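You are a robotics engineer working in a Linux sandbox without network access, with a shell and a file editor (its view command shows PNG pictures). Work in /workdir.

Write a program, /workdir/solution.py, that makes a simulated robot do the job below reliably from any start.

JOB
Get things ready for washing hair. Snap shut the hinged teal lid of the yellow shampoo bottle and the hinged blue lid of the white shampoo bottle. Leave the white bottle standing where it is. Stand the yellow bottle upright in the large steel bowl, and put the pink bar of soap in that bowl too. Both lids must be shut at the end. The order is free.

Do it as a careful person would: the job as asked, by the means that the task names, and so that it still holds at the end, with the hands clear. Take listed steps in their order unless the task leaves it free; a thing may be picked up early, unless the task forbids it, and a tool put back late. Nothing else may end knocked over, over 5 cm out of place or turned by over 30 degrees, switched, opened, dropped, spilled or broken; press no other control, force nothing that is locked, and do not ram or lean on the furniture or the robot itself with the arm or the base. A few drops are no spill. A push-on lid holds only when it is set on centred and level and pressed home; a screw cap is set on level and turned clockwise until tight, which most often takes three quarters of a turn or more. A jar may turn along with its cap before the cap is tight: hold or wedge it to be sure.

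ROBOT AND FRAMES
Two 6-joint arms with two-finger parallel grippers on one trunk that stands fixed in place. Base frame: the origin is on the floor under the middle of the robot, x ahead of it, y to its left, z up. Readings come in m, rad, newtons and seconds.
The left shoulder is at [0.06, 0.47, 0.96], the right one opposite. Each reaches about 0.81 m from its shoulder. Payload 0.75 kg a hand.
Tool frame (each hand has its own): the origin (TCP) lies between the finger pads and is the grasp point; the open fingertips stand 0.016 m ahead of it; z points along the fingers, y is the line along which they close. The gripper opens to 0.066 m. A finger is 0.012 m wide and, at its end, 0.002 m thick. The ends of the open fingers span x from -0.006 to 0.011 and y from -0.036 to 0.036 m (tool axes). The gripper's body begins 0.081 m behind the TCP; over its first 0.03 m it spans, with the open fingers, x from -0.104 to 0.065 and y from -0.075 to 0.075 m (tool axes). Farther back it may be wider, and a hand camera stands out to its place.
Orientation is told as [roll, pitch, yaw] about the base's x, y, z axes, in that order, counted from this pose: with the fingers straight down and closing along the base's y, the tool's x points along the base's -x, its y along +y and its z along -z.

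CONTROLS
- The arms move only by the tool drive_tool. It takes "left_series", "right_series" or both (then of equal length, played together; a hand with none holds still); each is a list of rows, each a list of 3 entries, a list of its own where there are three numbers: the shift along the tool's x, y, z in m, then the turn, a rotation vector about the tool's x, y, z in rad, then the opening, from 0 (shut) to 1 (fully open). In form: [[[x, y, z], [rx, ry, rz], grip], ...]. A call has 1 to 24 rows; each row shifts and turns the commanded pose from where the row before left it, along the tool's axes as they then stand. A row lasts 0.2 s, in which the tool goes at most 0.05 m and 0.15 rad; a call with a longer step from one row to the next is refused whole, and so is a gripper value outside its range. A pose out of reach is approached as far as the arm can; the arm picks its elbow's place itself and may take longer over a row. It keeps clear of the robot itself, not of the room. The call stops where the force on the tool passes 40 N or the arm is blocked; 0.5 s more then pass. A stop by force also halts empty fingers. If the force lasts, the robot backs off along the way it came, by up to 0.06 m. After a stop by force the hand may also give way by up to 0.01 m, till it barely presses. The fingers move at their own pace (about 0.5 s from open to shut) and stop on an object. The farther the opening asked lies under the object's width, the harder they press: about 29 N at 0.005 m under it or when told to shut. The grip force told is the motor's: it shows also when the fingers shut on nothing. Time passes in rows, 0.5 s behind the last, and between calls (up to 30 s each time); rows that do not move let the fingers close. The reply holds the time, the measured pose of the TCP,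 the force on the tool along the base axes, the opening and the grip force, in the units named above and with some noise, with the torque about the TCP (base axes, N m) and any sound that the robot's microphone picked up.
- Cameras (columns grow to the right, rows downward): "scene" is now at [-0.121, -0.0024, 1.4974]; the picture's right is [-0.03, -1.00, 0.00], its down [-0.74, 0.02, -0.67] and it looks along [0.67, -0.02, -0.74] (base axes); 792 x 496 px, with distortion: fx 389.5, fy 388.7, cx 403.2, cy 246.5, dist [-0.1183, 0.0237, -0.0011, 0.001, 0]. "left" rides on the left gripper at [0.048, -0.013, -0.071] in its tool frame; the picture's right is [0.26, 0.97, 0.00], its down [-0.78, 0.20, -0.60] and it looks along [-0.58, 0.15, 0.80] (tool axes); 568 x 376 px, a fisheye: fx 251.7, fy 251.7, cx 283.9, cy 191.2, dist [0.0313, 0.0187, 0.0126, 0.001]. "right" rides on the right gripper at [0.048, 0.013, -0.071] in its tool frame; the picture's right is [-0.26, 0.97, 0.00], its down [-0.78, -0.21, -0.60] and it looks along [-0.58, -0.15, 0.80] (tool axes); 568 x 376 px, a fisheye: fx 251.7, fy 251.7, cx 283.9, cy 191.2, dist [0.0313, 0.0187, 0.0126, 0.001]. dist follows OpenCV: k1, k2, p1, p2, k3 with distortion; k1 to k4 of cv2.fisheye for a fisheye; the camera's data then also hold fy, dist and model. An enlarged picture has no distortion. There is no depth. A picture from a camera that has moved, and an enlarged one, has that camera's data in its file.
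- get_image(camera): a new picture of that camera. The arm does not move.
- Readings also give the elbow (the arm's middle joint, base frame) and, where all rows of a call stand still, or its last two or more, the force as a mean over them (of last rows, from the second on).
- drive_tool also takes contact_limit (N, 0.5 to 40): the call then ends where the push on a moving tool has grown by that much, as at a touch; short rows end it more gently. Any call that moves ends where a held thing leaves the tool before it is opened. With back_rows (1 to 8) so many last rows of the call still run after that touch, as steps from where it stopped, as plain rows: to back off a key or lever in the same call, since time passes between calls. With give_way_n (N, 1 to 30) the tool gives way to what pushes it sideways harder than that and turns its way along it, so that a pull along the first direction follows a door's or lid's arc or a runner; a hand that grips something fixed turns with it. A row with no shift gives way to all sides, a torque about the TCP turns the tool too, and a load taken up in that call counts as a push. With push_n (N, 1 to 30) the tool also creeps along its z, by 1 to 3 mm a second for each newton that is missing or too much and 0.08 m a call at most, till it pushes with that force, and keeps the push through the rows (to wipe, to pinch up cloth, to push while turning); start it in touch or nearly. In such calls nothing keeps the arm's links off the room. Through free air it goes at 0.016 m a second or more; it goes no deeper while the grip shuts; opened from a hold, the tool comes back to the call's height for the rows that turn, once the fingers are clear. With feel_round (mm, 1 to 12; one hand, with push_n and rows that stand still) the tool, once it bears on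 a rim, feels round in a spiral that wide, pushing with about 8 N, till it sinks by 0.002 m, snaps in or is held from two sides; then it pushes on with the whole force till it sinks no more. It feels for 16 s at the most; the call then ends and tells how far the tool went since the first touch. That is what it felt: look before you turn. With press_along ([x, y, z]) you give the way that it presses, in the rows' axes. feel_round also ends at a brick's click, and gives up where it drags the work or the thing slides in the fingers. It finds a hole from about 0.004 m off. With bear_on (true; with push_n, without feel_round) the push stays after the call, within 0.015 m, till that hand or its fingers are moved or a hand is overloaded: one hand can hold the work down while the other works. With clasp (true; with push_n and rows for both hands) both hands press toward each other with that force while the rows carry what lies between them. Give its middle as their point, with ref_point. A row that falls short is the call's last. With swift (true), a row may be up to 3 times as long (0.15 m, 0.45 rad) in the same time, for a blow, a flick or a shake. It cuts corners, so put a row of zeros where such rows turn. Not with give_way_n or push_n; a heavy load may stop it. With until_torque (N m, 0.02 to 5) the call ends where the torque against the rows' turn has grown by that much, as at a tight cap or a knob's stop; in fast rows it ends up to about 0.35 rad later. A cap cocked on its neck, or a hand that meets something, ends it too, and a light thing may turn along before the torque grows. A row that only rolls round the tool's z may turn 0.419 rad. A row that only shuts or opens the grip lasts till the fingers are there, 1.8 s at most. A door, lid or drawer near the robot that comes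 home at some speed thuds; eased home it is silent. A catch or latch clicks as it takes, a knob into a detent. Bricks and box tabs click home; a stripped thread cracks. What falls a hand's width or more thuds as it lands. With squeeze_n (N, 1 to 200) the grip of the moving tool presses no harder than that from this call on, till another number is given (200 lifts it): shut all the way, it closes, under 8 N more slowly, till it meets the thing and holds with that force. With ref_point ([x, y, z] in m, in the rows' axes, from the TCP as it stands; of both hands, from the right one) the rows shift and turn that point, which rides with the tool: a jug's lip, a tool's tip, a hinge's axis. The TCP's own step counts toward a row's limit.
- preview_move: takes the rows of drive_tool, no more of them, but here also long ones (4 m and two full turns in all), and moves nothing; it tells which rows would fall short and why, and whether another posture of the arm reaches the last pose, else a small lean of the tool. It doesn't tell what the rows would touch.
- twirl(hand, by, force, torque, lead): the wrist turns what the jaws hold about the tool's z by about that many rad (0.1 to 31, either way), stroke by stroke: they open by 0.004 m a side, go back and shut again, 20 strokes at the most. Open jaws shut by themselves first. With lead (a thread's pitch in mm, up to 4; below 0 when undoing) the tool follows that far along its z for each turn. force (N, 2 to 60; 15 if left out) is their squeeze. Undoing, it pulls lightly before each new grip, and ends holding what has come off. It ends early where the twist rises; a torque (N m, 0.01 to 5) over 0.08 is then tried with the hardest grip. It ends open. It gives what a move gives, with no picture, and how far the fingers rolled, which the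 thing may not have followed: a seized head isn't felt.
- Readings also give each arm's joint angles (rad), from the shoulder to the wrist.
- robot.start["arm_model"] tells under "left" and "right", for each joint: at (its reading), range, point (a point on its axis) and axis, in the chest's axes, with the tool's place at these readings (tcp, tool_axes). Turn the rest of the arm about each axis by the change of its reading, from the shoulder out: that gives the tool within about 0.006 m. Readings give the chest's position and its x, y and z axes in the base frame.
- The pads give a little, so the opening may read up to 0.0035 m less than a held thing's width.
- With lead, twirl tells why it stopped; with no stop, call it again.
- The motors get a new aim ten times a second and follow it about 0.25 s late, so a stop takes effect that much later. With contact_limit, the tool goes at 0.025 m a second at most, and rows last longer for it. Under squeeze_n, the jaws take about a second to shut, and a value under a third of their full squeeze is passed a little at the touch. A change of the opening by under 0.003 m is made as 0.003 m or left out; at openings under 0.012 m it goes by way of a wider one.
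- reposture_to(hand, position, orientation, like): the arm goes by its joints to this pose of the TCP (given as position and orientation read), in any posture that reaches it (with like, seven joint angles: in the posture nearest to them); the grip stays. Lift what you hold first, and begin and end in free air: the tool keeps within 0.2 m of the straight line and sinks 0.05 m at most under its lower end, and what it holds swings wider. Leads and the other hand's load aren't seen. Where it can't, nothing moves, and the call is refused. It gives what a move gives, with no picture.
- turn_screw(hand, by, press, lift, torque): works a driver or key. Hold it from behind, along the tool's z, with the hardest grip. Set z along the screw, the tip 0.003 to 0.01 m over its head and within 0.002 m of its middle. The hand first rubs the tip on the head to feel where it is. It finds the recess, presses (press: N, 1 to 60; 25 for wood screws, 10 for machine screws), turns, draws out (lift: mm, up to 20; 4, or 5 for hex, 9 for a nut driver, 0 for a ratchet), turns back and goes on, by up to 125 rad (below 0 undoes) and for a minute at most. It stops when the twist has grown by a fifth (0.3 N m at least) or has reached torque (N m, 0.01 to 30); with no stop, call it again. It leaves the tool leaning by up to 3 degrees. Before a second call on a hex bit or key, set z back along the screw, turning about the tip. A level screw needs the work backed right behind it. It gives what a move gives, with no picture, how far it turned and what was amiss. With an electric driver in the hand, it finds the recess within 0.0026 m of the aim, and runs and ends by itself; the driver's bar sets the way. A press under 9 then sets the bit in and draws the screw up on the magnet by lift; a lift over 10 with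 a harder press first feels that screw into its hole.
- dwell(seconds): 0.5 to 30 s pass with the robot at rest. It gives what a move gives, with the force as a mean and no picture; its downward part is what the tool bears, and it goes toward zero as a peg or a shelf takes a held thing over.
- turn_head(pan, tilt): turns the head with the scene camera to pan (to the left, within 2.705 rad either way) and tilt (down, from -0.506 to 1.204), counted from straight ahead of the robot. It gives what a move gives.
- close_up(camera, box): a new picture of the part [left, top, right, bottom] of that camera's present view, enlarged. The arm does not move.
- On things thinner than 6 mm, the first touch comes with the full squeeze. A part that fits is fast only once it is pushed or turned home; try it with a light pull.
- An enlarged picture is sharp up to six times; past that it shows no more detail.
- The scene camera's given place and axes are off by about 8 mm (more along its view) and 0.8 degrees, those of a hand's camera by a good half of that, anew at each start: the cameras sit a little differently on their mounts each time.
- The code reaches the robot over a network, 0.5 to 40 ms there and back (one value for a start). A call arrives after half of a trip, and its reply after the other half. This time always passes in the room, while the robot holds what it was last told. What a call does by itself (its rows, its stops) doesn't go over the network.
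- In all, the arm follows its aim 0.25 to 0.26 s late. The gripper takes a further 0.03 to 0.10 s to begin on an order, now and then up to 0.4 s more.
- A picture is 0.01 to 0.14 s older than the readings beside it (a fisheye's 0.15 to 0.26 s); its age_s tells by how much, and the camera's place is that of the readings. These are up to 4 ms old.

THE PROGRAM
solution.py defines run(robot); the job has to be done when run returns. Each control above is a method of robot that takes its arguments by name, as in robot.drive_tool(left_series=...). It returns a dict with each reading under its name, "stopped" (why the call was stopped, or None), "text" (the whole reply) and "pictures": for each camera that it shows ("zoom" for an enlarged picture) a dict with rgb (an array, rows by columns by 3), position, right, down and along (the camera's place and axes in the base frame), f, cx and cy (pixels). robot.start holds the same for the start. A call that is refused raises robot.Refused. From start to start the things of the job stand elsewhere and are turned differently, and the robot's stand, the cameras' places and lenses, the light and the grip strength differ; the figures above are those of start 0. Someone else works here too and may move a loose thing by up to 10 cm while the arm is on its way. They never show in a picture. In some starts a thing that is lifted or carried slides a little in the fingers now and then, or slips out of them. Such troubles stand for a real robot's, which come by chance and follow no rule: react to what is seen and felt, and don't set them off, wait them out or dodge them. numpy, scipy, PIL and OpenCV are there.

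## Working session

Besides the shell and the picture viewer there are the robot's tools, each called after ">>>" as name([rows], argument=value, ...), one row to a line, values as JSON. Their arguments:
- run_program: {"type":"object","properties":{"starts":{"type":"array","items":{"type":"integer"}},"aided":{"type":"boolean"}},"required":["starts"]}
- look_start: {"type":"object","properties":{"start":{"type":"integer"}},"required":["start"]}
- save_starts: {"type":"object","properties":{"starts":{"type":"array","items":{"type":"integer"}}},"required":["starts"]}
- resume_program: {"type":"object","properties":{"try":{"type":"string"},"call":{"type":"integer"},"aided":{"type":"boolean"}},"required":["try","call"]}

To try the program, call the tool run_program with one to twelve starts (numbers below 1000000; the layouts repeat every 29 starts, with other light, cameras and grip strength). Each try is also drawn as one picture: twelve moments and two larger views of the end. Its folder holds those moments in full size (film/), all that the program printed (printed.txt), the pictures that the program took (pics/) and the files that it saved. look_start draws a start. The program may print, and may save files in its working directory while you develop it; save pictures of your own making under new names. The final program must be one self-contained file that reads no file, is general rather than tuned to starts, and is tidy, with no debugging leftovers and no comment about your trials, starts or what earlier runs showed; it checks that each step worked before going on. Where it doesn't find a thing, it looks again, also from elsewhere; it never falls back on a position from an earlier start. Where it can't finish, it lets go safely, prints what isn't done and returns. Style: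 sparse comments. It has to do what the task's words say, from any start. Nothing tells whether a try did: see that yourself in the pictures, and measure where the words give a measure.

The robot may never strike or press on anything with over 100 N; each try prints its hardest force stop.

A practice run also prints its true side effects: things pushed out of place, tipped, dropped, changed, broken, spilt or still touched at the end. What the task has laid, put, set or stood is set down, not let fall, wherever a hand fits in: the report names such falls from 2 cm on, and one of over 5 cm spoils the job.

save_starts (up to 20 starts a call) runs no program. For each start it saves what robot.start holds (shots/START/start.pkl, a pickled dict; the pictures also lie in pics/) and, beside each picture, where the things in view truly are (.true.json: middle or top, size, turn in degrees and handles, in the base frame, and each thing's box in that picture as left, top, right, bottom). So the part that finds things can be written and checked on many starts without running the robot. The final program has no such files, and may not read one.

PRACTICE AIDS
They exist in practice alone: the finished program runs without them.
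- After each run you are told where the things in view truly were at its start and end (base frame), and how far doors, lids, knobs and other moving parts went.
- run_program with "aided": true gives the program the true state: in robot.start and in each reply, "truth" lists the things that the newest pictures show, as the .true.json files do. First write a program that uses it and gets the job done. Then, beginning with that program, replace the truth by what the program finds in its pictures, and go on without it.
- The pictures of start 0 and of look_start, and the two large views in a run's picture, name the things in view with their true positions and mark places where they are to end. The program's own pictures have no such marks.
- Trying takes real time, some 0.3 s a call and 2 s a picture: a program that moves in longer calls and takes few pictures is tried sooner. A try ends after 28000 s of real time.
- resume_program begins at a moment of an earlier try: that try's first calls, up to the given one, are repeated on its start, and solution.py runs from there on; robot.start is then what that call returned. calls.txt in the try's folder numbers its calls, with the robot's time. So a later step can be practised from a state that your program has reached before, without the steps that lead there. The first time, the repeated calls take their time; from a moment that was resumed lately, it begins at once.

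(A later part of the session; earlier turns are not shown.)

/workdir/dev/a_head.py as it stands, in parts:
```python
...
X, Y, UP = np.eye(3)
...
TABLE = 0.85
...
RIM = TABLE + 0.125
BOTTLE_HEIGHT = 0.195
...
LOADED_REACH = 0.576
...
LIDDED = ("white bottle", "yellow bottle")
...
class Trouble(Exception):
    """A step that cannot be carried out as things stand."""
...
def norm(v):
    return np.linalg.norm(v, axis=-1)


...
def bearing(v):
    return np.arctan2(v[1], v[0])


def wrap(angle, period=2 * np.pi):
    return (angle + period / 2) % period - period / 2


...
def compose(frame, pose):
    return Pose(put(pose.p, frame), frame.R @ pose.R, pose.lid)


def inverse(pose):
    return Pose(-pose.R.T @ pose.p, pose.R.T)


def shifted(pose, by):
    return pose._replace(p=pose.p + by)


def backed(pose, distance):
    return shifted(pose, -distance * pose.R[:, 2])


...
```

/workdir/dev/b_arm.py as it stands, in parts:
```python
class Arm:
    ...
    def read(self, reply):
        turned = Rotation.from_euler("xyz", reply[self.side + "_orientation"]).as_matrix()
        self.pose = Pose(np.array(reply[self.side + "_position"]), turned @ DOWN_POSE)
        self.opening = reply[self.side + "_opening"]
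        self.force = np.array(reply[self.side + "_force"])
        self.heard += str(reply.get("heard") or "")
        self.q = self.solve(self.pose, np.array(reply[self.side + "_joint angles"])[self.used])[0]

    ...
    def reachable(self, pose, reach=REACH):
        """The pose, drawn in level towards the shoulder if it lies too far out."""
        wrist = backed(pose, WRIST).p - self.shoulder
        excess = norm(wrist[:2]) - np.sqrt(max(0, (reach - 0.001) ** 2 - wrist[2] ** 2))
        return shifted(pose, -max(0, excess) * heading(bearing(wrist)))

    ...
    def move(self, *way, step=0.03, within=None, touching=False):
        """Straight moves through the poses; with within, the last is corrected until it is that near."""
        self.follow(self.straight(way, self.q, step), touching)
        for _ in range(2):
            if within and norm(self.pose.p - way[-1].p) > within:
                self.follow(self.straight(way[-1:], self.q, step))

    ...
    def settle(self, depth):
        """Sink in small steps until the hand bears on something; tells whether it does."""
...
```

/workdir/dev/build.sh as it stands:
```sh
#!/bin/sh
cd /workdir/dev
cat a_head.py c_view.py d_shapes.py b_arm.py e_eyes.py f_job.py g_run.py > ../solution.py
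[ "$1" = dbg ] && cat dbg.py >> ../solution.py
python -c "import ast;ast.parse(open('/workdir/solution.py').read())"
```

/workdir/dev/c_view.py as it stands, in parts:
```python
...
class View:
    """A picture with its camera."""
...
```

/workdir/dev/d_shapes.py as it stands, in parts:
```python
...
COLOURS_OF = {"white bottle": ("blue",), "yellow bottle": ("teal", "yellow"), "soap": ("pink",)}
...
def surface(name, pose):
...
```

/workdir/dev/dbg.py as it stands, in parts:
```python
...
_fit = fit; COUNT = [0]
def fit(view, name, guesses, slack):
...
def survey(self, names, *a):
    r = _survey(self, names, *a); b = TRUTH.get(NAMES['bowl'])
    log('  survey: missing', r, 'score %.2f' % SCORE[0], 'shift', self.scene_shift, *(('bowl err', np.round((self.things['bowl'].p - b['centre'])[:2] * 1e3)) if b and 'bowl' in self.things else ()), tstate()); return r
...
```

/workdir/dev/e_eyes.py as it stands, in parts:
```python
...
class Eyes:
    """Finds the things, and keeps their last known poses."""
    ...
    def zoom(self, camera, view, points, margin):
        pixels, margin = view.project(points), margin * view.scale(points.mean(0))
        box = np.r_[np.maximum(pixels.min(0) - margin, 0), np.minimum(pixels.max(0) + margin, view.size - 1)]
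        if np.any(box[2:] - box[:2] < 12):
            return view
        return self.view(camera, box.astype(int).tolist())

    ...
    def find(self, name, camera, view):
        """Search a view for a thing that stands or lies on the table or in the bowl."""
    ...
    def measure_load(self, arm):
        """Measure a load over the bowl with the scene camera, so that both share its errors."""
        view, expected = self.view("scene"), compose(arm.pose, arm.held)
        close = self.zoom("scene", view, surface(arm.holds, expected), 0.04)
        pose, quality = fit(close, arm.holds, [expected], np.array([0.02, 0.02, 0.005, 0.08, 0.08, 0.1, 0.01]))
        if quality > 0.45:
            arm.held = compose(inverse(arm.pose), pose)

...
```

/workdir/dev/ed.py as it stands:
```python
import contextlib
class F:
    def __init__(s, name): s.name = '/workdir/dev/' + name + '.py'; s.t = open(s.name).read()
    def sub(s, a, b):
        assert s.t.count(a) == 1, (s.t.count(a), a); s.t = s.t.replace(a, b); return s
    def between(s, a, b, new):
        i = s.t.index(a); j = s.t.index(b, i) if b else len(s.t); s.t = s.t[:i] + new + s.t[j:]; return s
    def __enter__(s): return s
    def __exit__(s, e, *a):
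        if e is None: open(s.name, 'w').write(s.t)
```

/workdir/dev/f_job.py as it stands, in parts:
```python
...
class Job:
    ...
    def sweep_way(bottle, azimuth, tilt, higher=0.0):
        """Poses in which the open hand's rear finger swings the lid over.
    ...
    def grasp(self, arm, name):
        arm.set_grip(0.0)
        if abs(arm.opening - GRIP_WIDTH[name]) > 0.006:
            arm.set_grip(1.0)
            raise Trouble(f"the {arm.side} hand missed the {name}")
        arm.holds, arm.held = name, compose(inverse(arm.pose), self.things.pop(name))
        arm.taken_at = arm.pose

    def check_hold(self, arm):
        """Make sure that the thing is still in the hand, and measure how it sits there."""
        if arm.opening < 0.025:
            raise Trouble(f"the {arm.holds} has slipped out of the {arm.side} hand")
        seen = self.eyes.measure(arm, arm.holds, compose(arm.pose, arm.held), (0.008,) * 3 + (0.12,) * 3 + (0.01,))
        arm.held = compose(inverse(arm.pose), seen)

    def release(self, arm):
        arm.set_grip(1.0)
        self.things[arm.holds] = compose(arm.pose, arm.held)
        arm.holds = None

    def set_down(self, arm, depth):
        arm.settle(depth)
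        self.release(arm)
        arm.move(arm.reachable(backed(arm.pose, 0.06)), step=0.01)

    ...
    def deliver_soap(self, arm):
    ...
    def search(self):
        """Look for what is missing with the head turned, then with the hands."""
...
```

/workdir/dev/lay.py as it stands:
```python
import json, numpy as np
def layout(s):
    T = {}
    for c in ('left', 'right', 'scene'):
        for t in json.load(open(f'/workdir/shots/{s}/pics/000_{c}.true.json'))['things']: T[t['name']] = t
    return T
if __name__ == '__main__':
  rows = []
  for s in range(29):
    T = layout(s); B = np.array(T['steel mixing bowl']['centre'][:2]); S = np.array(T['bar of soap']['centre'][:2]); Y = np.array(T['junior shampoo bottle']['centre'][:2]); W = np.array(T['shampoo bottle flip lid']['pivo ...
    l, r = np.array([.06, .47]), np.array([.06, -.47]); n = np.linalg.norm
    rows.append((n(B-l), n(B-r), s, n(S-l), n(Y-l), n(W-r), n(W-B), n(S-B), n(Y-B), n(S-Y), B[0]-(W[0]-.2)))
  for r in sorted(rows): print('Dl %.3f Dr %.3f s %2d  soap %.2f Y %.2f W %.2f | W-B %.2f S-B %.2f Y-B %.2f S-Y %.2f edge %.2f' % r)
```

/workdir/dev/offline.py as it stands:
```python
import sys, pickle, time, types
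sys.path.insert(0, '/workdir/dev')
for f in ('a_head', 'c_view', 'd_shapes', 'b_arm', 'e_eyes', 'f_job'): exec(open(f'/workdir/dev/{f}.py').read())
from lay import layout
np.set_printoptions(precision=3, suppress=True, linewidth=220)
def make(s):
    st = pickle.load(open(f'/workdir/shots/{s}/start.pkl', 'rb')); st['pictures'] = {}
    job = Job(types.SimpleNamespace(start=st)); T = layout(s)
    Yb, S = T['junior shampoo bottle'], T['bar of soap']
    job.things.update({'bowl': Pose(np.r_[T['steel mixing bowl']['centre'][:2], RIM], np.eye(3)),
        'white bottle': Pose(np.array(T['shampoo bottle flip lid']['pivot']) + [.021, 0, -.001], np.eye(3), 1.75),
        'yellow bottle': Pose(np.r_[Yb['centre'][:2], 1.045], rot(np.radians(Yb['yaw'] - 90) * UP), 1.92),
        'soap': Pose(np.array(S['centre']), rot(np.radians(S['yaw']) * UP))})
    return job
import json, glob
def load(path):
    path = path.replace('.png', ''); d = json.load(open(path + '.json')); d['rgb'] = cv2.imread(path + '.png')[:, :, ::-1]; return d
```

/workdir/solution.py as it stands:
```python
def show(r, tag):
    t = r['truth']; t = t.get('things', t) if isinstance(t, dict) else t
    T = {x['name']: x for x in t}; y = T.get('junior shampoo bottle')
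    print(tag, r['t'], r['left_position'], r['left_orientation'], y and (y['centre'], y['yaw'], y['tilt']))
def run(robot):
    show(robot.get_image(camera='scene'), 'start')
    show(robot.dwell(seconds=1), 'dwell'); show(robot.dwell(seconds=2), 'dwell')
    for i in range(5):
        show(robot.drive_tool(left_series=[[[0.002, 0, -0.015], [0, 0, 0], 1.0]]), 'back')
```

>>> resume_program(try="022_start2", call=119, aided=true)

```text
start 2: the program crashed; ended at 148 s after 1 calls; force stops 0; side effects: none; picture: runs/023_start2/film.png
truly, at the start (base frame, m): shampoo bottle flip lid middle [0.452, -0.29, 1.066], turned to 100.0 degrees (shut 0.0, open 150.0); junior shampoo bottle flip lid middle [0.558, 0.253, 1.064], turned to 110.0 degrees (shut 0.0, open 150.0); junior shampoo bottle middle [0.527, 0.245, 0.947], turned -76.0 degrees; steel mixing bowl middle [0.422, -0.066, 0.912], turned 176.0 degrees; bar of soap middle [0.358, 0.247, 0.865], turned -94.0 degrees; shampoo bottle middle [0.48, -0.29, 0.947], turned 90.0 degrees; bottle cap middle [0.675, 0.39, 0.94], turned -72.0 degrees; left bulb wall of the serum bottle middle [0.641, 0.663, 0.948], slid to -0.0 (shut 0.0, open 0.004); right bulb wall of the serum bottle middle [0.639, 0.667, 0.948], slid to -0.0 (shut 0.0, open 0.004)
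truly, at the end (base frame, m): shampoo bottle flip lid middle [0.48, -0.29, 1.05], turned to -0.0 degrees (shut 0.0, open 150.0); junior shampoo bottle flip lid middle [0.405, -0.077, 1.054], turned to -0.0 degrees (shut 0.0, open 150.0); junior shampoo bottle middle [0.405, -0.076, 0.951], turned -62.0 degrees; steel mixing bowl middle [0.424, -0.065, 0.912], turned 177.0 degrees; bar of soap middle [0.45, -0.053, 0.869], turned -65.0 degrees; shampoo bottle middle [0.48, -0.29, 0.947], turned 90.0 degrees; funnel middle [0.664, -0.104, 0.963], turned -100.0 degrees; cobalt dropper bottle middle [0.665, -0.099, 0.907], turned -90.0 degrees; small mixing bowl middle [0.703, -0.002, 0.886], turned -90.0 degrees; right bulb wall of the blue bottle middle [0.704, -0.167, 0.884], slid to -0.0 (shut 0.0, open 0.004); tablespoon measure middle [0.757, -0.103, 0.871], turned 27.0 degrees; dropper middle [0.754, -0.162, 0.876], turned -81.0 degrees; bottle cap middle [0.768, 0.057, 0.946], turned -80.0 degrees; marble board middle [0.756, 0.002, 0.859], turned -90.0 degrees; lavender oil bottle middle [0.768, 0.057, 0.91], turned -80.0 degrees; bottle cap middle [0.82, 0.073, 0.946], turned 22.0 degrees
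truly, parts that move: shampoo bottle flip lid turns from 0 (shut) to 150 (open) degrees: 100 at the start, 0 to 100 on the way, -0 at the end; junior shampoo bottle flip lid turns from 0 (shut) to 150 (open) degrees: 110 at the start, -0 to 110 on the way, -0 at the end; left bulb wall of the serum bottle slides from 0 (shut) to 4 (open) mm: -0 at the start, -0 to -0 on the way, -0 at the end; right bulb wall of the serum bottle slides from 0 (shut) to 4 (open) mm: -0 at the start, -0 to -0 on the way, -0 at the end; right table drawer slides from 0 (shut) to 320 (open) mm: 0 at the start, 0 to 0 on the way, 0 at the end; right bulb wall of the blue bottle slides from 0 (shut) to 4 (open) mm: -0 at the start, -0 to -0 on the way, -0 at the end; left table drawer slides from 0 (shut) to 320 (open) mm: 0 at the start, 0 to 0 on the way, 0 at the end
Traceback (most recent call last):
  File "solution.py", line 6, in run
    show(robot.get_image(camera='scene'), 'start')
    ~~~~^^^^^^^^^^^^^^^^^^^^^^^^^^^^^^^^^^^^^^^^^^
  File "solution.py", line 4, in show
    print(tag, r['t'], r['left_position'], r['left_orientation'], y and (y['centre'], y['yaw'], y['tilt']))
               ~^^^^^
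KeyError: 't'
```

```bash
cd /workdir; sed -i "/get_image/d" solution.py; cat solution.py | tail -4
```

```text
def run(robot):
    show(robot.dwell(seconds=1), 'dwell'); show(robot.dwell(seconds=2), 'dwell')
    for i in range(5):
        show(robot.drive_tool(left_series=[[[0.002, 0, -0.015], [0, 0, 0], 1.0]]), 'back')
```

>>> resume_program(try="022_start2", call=119, aided=true)

```text
start 2: the program ran to its end; ended at 155 s after 7 calls; force stops 0; side effects: none; picture: runs/024_start2/film.png
truly, at the start (base frame, m): shampoo bottle flip lid middle [0.452, -0.29, 1.066], turned to 100.0 degrees (shut 0.0, open 150.0); junior shampoo bottle flip lid middle [0.558, 0.253, 1.064], turned to 110.0 degrees (shut 0.0, open 150.0); junior shampoo bottle middle [0.527, 0.245, 0.947], turned -76.0 degrees; steel mixing bowl middle [0.422, -0.066, 0.912], turned 176.0 degrees; bar of soap middle [0.358, 0.247, 0.865], turned -94.0 degrees; shampoo bottle middle [0.48, -0.29, 0.947], turned 90.0 degrees; bottle cap middle [0.675, 0.39, 0.94], turned -72.0 degrees; left bulb wall of the serum bottle middle [0.641, 0.663, 0.948], slid to -0.0 (shut 0.0, open 0.004); right bulb wall of the serum bottle middle [0.639, 0.667, 0.948], slid to -0.0 (shut 0.0, open 0.004)
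truly, at the end (base frame, m): shampoo bottle flip lid middle [0.48, -0.29, 1.05], turned to -0.0 degrees (shut 0.0, open 150.0); junior shampoo bottle flip lid middle [0.405, -0.077, 1.054], turned to -0.0 degrees (shut 0.0, open 150.0); junior shampoo bottle middle [0.405, -0.076, 0.951], turned -62.0 degrees; steel mixing bowl middle [0.424, -0.065, 0.912], turned 177.0 degrees; bar of soap middle [0.45, -0.053, 0.869], turned -65.0 degrees; funnel middle [0.664, -0.104, 0.963], turned -100.0 degrees; shampoo bottle middle [0.48, -0.29, 0.947], turned 90.0 degrees; cobalt dropper bottle middle [0.665, -0.099, 0.907], turned -90.0 degrees; small mixing bowl middle [0.703, -0.002, 0.886], turned -90.0 degrees; right bulb wall of the blue bottle middle [0.704, -0.167, 0.884], slid to -0.0 (shut 0.0, open 0.004); bottle cap middle [0.768, 0.057, 0.946], turned -80.0 degrees; tablespoon measure middle [0.757, -0.103, 0.871], turned 27.0 degrees; lavender oil bottle middle [0.768, 0.057, 0.91], turned -80.0 degrees; marble board middle [0.756, 0.002, 0.859], turned -90.0 degrees; dropper middle [0.754, -0.162, 0.876], turned -81.0 degrees
truly, parts that move: shampoo bottle flip lid turns from 0 (shut) to 150 (open) degrees: 100 at the start, -0 to 100 on the way, -0 at the end; junior shampoo bottle flip lid turns from 0 (shut) to 150 (open) degrees: 110 at the start, -0 to 110 on the way, -0 at the end; left bulb wall of the serum bottle slides from 0 (shut) to 4 (open) mm: -0 at the start, -0 to -0 on the way, -0 at the end; right bulb wall of the serum bottle slides from 0 (shut) to 4 (open) mm: -0 at the start, -0 to -0 on the way, -0 at the end; right bulb wall of the blue bottle slides from 0 (shut) to 4 (open) mm: -0 at the start, -0 to -0 on the way, -0 at the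 end
dwell 149.0 [0.4117, -0.0774, 1.0342] [0.242, -1.081, -1.25] ([0.405, -0.076, 0.951], -62.0, 0)
dwell 151.5 [0.4119, -0.0772, 1.0332] [0.242, -1.081, -1.248] ([0.405, -0.076, 0.951], -62.0, 0)
back 152.3 [0.4055, -0.0674, 1.0169] [0.225, -1.047, -1.236] ([0.405, -0.076, 0.951], -62.0, 0)
back 153.0 [0.3988, -0.0554, 1.0237] [0.227, -1.049, -1.233] ([0.405, -0.076, 0.951], -62.0, 0)
back 153.7 [0.3919, -0.0441, 1.029] [0.227, -1.051, -1.232] ([0.405, -0.076, 0.951], -62.0, 0)
back 154.5 [0.3849, -0.0322, 1.0356] [0.228, -1.053, -1.231] ([0.405, -0.076, 0.951], -62.0, 0)
back 155.2 [0.3768, -0.0205, 1.0428] [0.231, -1.054, -1.234] ([0.405, -0.076, 0.951], -62.0, 0)
```

```bash
cd /workdir; python - <<'E'
import glob,re,numpy as np
for f in sorted(glob.glob('/workdir/runs/02[012]*/log.txt')):
    L=open(f).read().split('\n')
    i=next((i for i,l in enumerate(L) if l.startswith('> stand_bottle')),None)
    if i is None: continue
    r=next((j for j in range(i,len(L)) if L[j].startswith('> release')),None)
    if r is None: continue
    P=[(np.array(eval('['+m[0]+']')),int(m[1]),int(m[2])) for m in re.findall(r'y\[([^]]*)\] y(-?\d+) t(\d+)','\n'.join(L[:r+2]))][-1:]
    P+=[(np.array(eval('['+m[0]+']')),int(m[1]),int(m[2])) for m in re.findall(r'y\[([^]]*)\] y(-?\d+) t(\d+)','\n'.join(L[r+2:r+5]))]
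    print(f.split('/')[-2][9:],'t%d'%P[0][2],'%.0fmm %dd'%(1e3*np.linalg.norm(P[-1][0]-P[0][0]),P[-1][1]-P[0][1]),end=' | ')
print()
for f in sorted(glob.glob('/workdir/runs/02[012]*/log.txt')):
    L=open(f).read().split('\n'); last=None
    for j,l in enumerate(L):
        if l.startswith('> grasp'): break
        m=re.search(r' s\[([^]]*)\] y(-?\d+)',l)
        if m:
            p=np.array(eval('['+m[1]+']'))
            if last is not None and np.linalg.norm(p-last[0])>.004: print(f.split('/')[-2],last,p,m[2],'|',l[:60].strip())
            last=(p,m[2])
E
```

```text
12 t0 1mm 1d | 18 t1 1mm 0d | 2 t0 0mm 0d | 20 t0 0mm 0d | 23 t0 0mm 0d | 9 t0 0mm 0d | 100 t3 4mm 0d | 101 t0 0mm 0d | 102 t0 0mm 0d | 103 t0 0mm 0d | 104 t0 0mm 0d | 105 t1 1mm 0d | 106 t2 5mm -3d | 28 t0 0mm 0d | 4 t3 5mm 0d | 103 t0 0mm 0d | 105 t0 0mm 0d | 107 t0 0mm 0d | 109 t0 0mm 0d | 110 t0 1mm 1d | 111 t0 1mm 0d | 112 t1 2mm 0d | 2 t0 16mm -14d | 
020_start18 (array([0.487, 0.325, 0.865]), '-114') [0.492 0.353 0.865] -114 | #66 l t=80.5 to [0.48  0.309 0.953] err [ 1.4  2.3 -4.3] 0
020_start18 (array([0.492, 0.353, 0.865]), '-114') [0.497 0.379 0.865] -114 | #68 l t=82.1 to [0.478 0.299 0.907] err [-1.3 -0.4 -0.2] 0
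020_start28 (array([0.565, 0.174, 0.865]), '-141') [0.514 0.16  0.865] -142 | #66 l t=77.7 to [0.54  0.163 0.951] err [ 2.3 -0.1 -2.4] 0
020_start28 (array([0.514, 0.16 , 0.865]), '-142') [0.485 0.152 0.865] -142 | #68 l t=79.5 to [0.559 0.176 0.905] err [-2.6  3.5 -4.1] 1
021_start102 (array([0.434, 0.206, 0.865]), '-119') [0.464 0.291 0.865] -119 | #69 l t=83.7 to [0.441 0.22  0.905] err [-0.4  1.9 -0.3] 0
021_start24 (array([0.447, 0.203, 0.865]), '-84') [0.5   0.177 0.865] -86 | #69 l t=88.1 to [0.439 0.211 0.953] err [ 6.1  1.1 -3.3] 0
022_start107 (array([0.334, 0.144, 0.865]), '-100') [0.337 0.087 0.865] -99 | #69 l t=85.3 to [0.328 0.159 0.946] err [ 0.2  2.  -4.9] 0
022_start107 (array([0.337, 0.087, 0.865]), '-99') [0.337 0.08  0.865] -99 | #74 l t=92.6 to [0.25 0.52 1.2 ] err [-0.4  2.7  0.5] 0.8d
022_start110 (array([0.385, 0.291, 0.865]), '-125') [0.41  0.339 0.865] -125 | #75 l t=91.0 to [0.364 0.271 0.954] err [-1.8  0.3 -4. ] 0
022_start110 (array([0.41 , 0.339, 0.865]), '-125') [0.423 0.363 0.865] -124 | #78 l t=95.9 to [0.25 0.52 1.2 ] err [-1.   1.9  1.4] 1.2d
```

```bash
cd /workdir; python - <<'E'
import glob,re,numpy as np
for f in sorted(glob.glob('/workdir/runs/02[012]*/log.txt')):
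    L=open(f).read().split('\n')
    i=next((i for i,l in enumerate(L) if l.startswith('> stand_bottle')),None)
    if i is None: continue
    n=[j for j in range(i,len(L)) if 'nudge' in L[j]]
    if not n: continue
    a=n[0]; b=a
    while 'nudge' in L[b+1]: b+=1
    V=lambda s:np.array(s.split(),float)
    goal=V(re.search(r'to \[([^]]*)\]',L[a-1])[1])*1e3; end=V(re.search(r'nudge \[([^]]*)\]',L[b])[1])
    t=re.findall(r'y\[[^]]*\] y-?\d+ t(\d+)','\n'.join(L[:b+1]))[-1]; st=re.findall(r's\[[^]]*\] y-?\d+ t(\d+)','\n'.join(L[:b+1]))[-1]
    print(f.split('/')[-2][9:],'up%.0f xy%.0f t%s s%s'%(end[2]-goal[2]+5,np.linalg.norm((end-goal)[:2]),t,st),end=' | ')
E
```

```text
12 up-2 xy2 t2 s9 | 18 up6 xy1 t3 s180 | 2 up-1 xy6 t1 s8 | 20 up1 xy4 t2 s5 | 23 up13 xy2 t2 s12 | 9 up1 xy1 t1 s9 | 100 up5 xy6 t4 s180 | 101 up3 xy2 t2 s9 | 102 up0 xy2 t2 s3 | 103 up-6 xy4 t3 s7 | 104 up-2 xy2 t2 s1 | 105 up6 xy4 t4 s179 | 106 up-1 xy2 t6 s5 | 28 up7 xy2 t2 s171 | 4 up1 xy4 t6 s169 | 103 up5 xy7 t1 s7 | 105 up6 xy2 t5 s177 | 107 up-1 xy5 t1 s1 | 108 up16 xy2 t10 s180 | 109 up4 xy3 t0 s171 | 110 up-1 xy2 t4 s3 | 111 up1 xy2 t3 s0 | 112 up-1 xy4 t3 s180 | 2 up-4 xy4 t2 s6 | 
```

```bash
cd /workdir/dev; cat > /tmp/e.py <<'E'
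from ed import F
with F('d_shapes') as f:
    f.sub('def fit(view, name, guesses, slack):', 'def fit(view, name, guesses, slack, colours=None):')
    f.sub('    for colour in COLOURS_OF[name]:\n        corners', '    for colour in colours or COLOURS_OF[name]:\n        corners')
    f.sub('''    for width, keep in ((0.008, 4), (0.0025, 2), (0.0008, 1)):
        results = [(least_squares(residuals, x, args=(guess, width), max_nfev=10, ftol=1e-3), guess)
                   for guess, x in tries]
        tries = [(guess, result.x) for result, guess in sorted(results, key=lambda r: r[0].cost)[:keep]]
''', '''    for width, keep, doubt in ((0.008, 4, 0), (0.0025, 2, 3), (0.0008, 1, 5)):
        results = [(least_squares(residuals, x, args=(guess, width), max_nfev=10, ftol=1e-3), guess)
                   for guess, x in tries]
        # An open lid counts only if it explains more of the outline than a shut one.
        results.sort(key=lambda result: result[0].cost + doubt * result[1].lid)
        tries = [(guess, result.x) for result, guess in results[:keep]]
''')
with F('e_eyes') as f:
    f.sub('''        known = name in self.things and "bowl" in self.things
        return known and norm((self.things[name].p - self.things["bowl"].p)[:2]) < 0.075
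''', '''        if name not in self.things or "bowl" not in self.things:
            return False
        return bool(norm((self.things[name].p - self.things["bowl"].p)[:2]) < 0.075)
''')
    f.sub('''        tip = {"soap": 0.1, "white bottle": 0.015, "yellow bottle": 0.08}[name]
        slack = np.array([0.03, 0.03, 0.004, tip, tip, 1, 0.01 if soap else 0.5])
''', '''        slack = np.array([0.03, 0.03, 0.004] + ([0.1, 0.1, 1, 0.01] if soap else [0.03, 0.015, 1, 0.5]))
''')
    f.between('    def measure_load', '    def check_bowl', '''    def measure_load(self, arm, sag):
        """Measure the bottle over the bowl with the scene camera, so that both share its errors."""
        view, expected = self.view("scene"), shifted(compose(arm.pose, arm.held), -sag * UP)
        close = self.zoom("scene", view, surface(arm.holds, expected), 0.04)
        slack = np.array([0.006, 0.006, 0.004, 0.05, 0.05, 0.1, 0.01])
        pose, quality = fit(close, arm.holds, [expected], slack, ["yellow"])
        arm.held = compose(inverse(arm.pose), pose if quality > 0.6 else expected)

''')
with F('b_arm') as f:
    f.sub('self.holds, self.held, self.taken_at = None, None, None', 'self.holds, self.held, self.taken_at, self.sag = None, None, None, 0.0')
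with F('f_job') as f:
    f.between('    def set_down', '    # The soap', '''    def let_go(self, arm):
        """Release a thing that has been set down; rising first, the fingers cannot pull it over."""
        self.release(arm)
        arm.move(*[arm.reachable(shifted(backed(arm.pose, back), 0.03 * UP)) for back in (0.008, 0.06)], step=0.01)

    def raise_load(self, arm):
        rise = RIM + 0.02 - surface(arm.holds, compose(arm.pose, arm.held))[:, 2].min()
        if rise > 0.01:
            arm.move(*[arm.reachable(shifted(arm.pose, part * rise * UP), LOADED_REACH) for part in (0.3, 0.6, 1)],
                     step=0.012)

''')
    f.sub('np.radians(np.arange(10, 56, 3))', 'np.radians(np.arange(10, 56, 1.5))')
    f.sub('[20, 30, 40, 50, 60, 70]', '[20, 30, 40, 50, 60, 70, 80]')
    f.sub('''        self.check_hold(arm)
        self.deliver_soap(arm)
''', '''        self.check_hold(arm)
        self.raise_load(arm)
        self.deliver_soap(arm)
''')
    f.sub('min(entry, 0.016)', 'min(entry, 0.021)')
    f.sub('''        self.grasp(arm, "yellow bottle")
''', '''        # The cap's known height shows how far this arm hangs under its readings.
        arm.sag = 0.4 * (self.things["yellow bottle"].p[2] - TABLE - BOTTLE_HEIGHT)
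        self.grasp(arm, "yellow bottle")
''')
    f.sub('''            self.set_down(arm, 0.03)
''', '''            arm.settle(0.03)
            self.let_go(arm)
''')
    f.sub('self.eyes.measure_load(arm)', 'self.eyes.measure_load(arm, arm.sag)')
    f.between('        if not arm.settle(0.025)', '    # The whole job', '''        bears = arm.settle(0.03)
        miss = arm.pose.p - way[-1].p + 0.005 * UP
        if 0.011 < miss[2] < 0.02:
            arm.sag += 0.7 * miss[2]
        if not bears or norm(miss[:2]) > 0.015 or miss[2] > 0.011:
            raise Trouble("the yellow bottle does not come down freely on the floor of the bowl")
        self.let_go(arm)

''')
    f.between('''        if arm.holds:
            rise = RIM''', '        if arm.grip < 1:', '''        if arm.holds:
            return self.raise_load(arm)
''')
    f.between('        if any(arm.holds for arm in self.arms):\n            self.missing', '        self.search()', '''        loads = [arm.holds for arm in self.arms if arm.holds]
        missing = self.eyes.survey([name for name in ("bowl", *LIDDED, "soap") if name not in loads])
        self.missing = [name for name in missing if name == "bowl" or not loads]
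''')
    f.sub('''        self.set_down(arm, 0.04)
''', '''        arm.settle(0.04)
        self.let_go(arm)
''')
with F('dbg') as f:
    f.sub("rep['text'][:300].replace(chr(10), ' '))", "' '.join(l for l in rep['text'].split(chr(10)) if 'short' in l or 'reach' in l)[:500], np.round(rep['left_joint angles'], 2), np.round(rep['right_joint angles'], 2))")
    f.sub("def fit(view, name, guesses, slack):", "def fit(view, name, guesses, slack, *a):")
    f.sub("_fit(view, name, guesses, slack);", "_fit(view, name, guesses, slack, *a);")
    f.sub("'work', 'search')", "'work', 'search', 'raise_load', 'let_go')")
E
PYTHONPATH=. python /tmp/e.py && ./build.sh dbg; cat t_scene.py; cat t_fit.py | head -30
```

```text
exec(open('/workdir/dev/offline.py').read())
out=[]
for s in range(0,29):
    st = pickle.load(open(f'/workdir/shots/{s}/start.pkl', 'rb')); T = layout(s)
    v = View(st['pictures']['scene']); c = np.r_[T['steel mixing bowl']['centre'][:2], RIM]
    C = c + np.array(list(product(np.arange(-.06, .06, .004), np.arange(-.06, .06, .004), [0])))
    sc = v.edge_scores(ring(.126), C, 1.2, False); e=(C[sc.argmax()]-c)[:2]*1e3; out.append(e)
    print(s, e.round(), sc.max().round(2), np.round(st['head pan, tilt'],2) if 'head pan, tilt' in st else '', end=' | ')
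print(np.std(out,0), np.mean(out,0))
import pickle, sys, time
for f in ('a_head', 'c_view', 'd_shapes'): exec(open(f'dev/{f}.py').read())
np.set_printoptions(precision=4, suppress=True, linewidth=200)
s_, Cref = pickle.load(open('dev/finger.pkl', 'rb')); i = 0; out = []
for s in range(29):
    st = pickle.load(open(f'shots/{s}/start.pkl', 'rb'))
    for side in ('left', 'right'):
        v = View(st['pictures'][side]); H = Pose(np.array(st[side + '_position']), Rotation.from_euler('xyz', st[side + '_orientation']).as_matrix() @ DOWN_POSE)
        c, sc = v.align(put(FINGER_WIRE, H), .014, True); out.append(np.r_[(H.R.T @ c - Cref[i]) * 1e3, sc]); i += 1
out = np.array(out); print(out.mean(0), out.std(0), out.min(0), out.max(0)); print(out[np.argsort(-np.abs(out[:, :3]).max(1))[:4]])
for s in (2, 4, 7, 8, 20, 22):
    d = pickle.load(open(f'runs/011_start{s}/shape.pkl', 'rb')); T = d['T']; t0 = time.time()
    v = View(d['scene']); C = np.array(list(product(np.arange(.25, .8, .005), np.arange(-.4, .3, .005), [RIM])))
    sc = v.edge_scores(ring(.126), C, 1.2, False); c = C[sc.argmax()]
    sh, s2 = View(d['B']).align(RIM_WIRE + c, .012); c = c + sh; shift = (RIM - c[2]) * UP
    print(s, 'bowl', (c + shift - T['steel mixing bowl']['centre'])[:2] * 1e3, sc.max().round(2), s2.round(2), round(time.time() - t0, 1))
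    v = View(d['scene'], shift)
    for name, key, z, tn in (('white bottle', 'W', 1.045, 'shampoo bottle'), ('yellow bottle', 'Yall', 1.045, 'junior shampoo bottle'), ('soap', 'S', .865, 'bar of soap')):
        t0 = time.time(); b = v.blobs(COLOURS_OF[name][0])[:3]; p = v.at_height(b[0][0], z + .005)[0]; p[2] = z
        n = 4 if name == 'soap' else 8
        pose, q = fit([View(d[key], shift)], name, [Pose(p, rot(k * np.pi / 4 * UP), 1.83) for k in range(n)], np.array([.03, .03, .003, .015, .015, 1, .1]))
        tr = T.get(tn) or dict(centre=np.array(T['shampoo bottle flip lid']['pivot']) + [.021, 0, 0], yaw=90)
        print('   ', name, [a for _, a in b], (pose.p - np.r_[tr['centre'][:2], z]) * 1e3, np.degrees(wrap(bearing(pose.R[:, 0]) - np.radians(tr['yaw'] - 90 * (name != 'soap')), np.pi * (1 + (name != 'soap')))).round(1), np.degrees(pose.lid).round(), q.round(2), round(time.time() - t0, 1))
```

```bash
cd /workdir/dev; cat > /tmp/e.py <<'E'
from ed import F
with F('f_job') as f:
    f.sub('''        self.snapped -= {name for name in LIDDED if name in self.things and self.things[name].lid > 0.3}
''', '')
    f.sub('''for name in LIDDED if name not in self.snapped]''', '''for name in LIDDED if name not in self.snapped or self.things[name].lid > 0.3]''')
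    f.sub('''        way = self.sweep_way(self.things[name], *plan)
''', '''        if self.things[name].lid < 0.6:
            raise Trouble(f"the {name}'s lid has swung over already")
        self.snapped.discard(name)
        way = self.sweep_way(self.things[name], *plan)
''')
E
PYTHONPATH=. python /tmp/e.py && ./build.sh dbg; cat > t_find.py <<'E'
exec(open('/workdir/dev/offline.py').read())
Eyes.zoom = lambda self, camera, view, points, margin: view
for s in range(29):
    job = make(s); true = dict(job.things); job.things.clear()
    v = View(pickle.load(open(f'/workdir/shots/{s}/start.pkl', 'rb'))['pictures']['scene']); out = []
    for n in LIDDED:
        p = job.eyes.find(n, 'scene', v)
        out.append('none' if p is None else '%.0f/%.0f' % (np.degrees(wrap(bearing(p.R[:, 0]) - bearing(true[n].R[:, 0]))), np.degrees(p.lid)))
    print(s, *out, end=' | ')
E
python t_find.py
```

```text
0 0/100 none | 1 0/102 -2/111 | 2 1/101 1/119 | 3 0/103 -1/109 | 4 0/100 2/108 | 5 -2/102 -2/116 | 6 -0/103 4/100 | 7 1/100 1/112 | 8 -0/101 none | 9 1/103 4/110 | 10 -0/103 none | 11 1/100 1/103 | 12 1/101 -5/86 | 13 1/102 171/125 | 14 0/101 -3/112 | 15 -0/102 -3/11 | 16 1/101 0/112 | 17 0/101 none | 18 -2/103 6/110 | 19 1/102 175/98 | 20 -1/102 -4/107 | 21 -1/101 -4/110 | 22 -1/104 2/111 | 23 1/101 -2/104 | 24 -3/104 4/104 | 25 0/101 none | 26 0/101 4/117 | 27 1/101 none | 28 2/100 1/112 | 
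```

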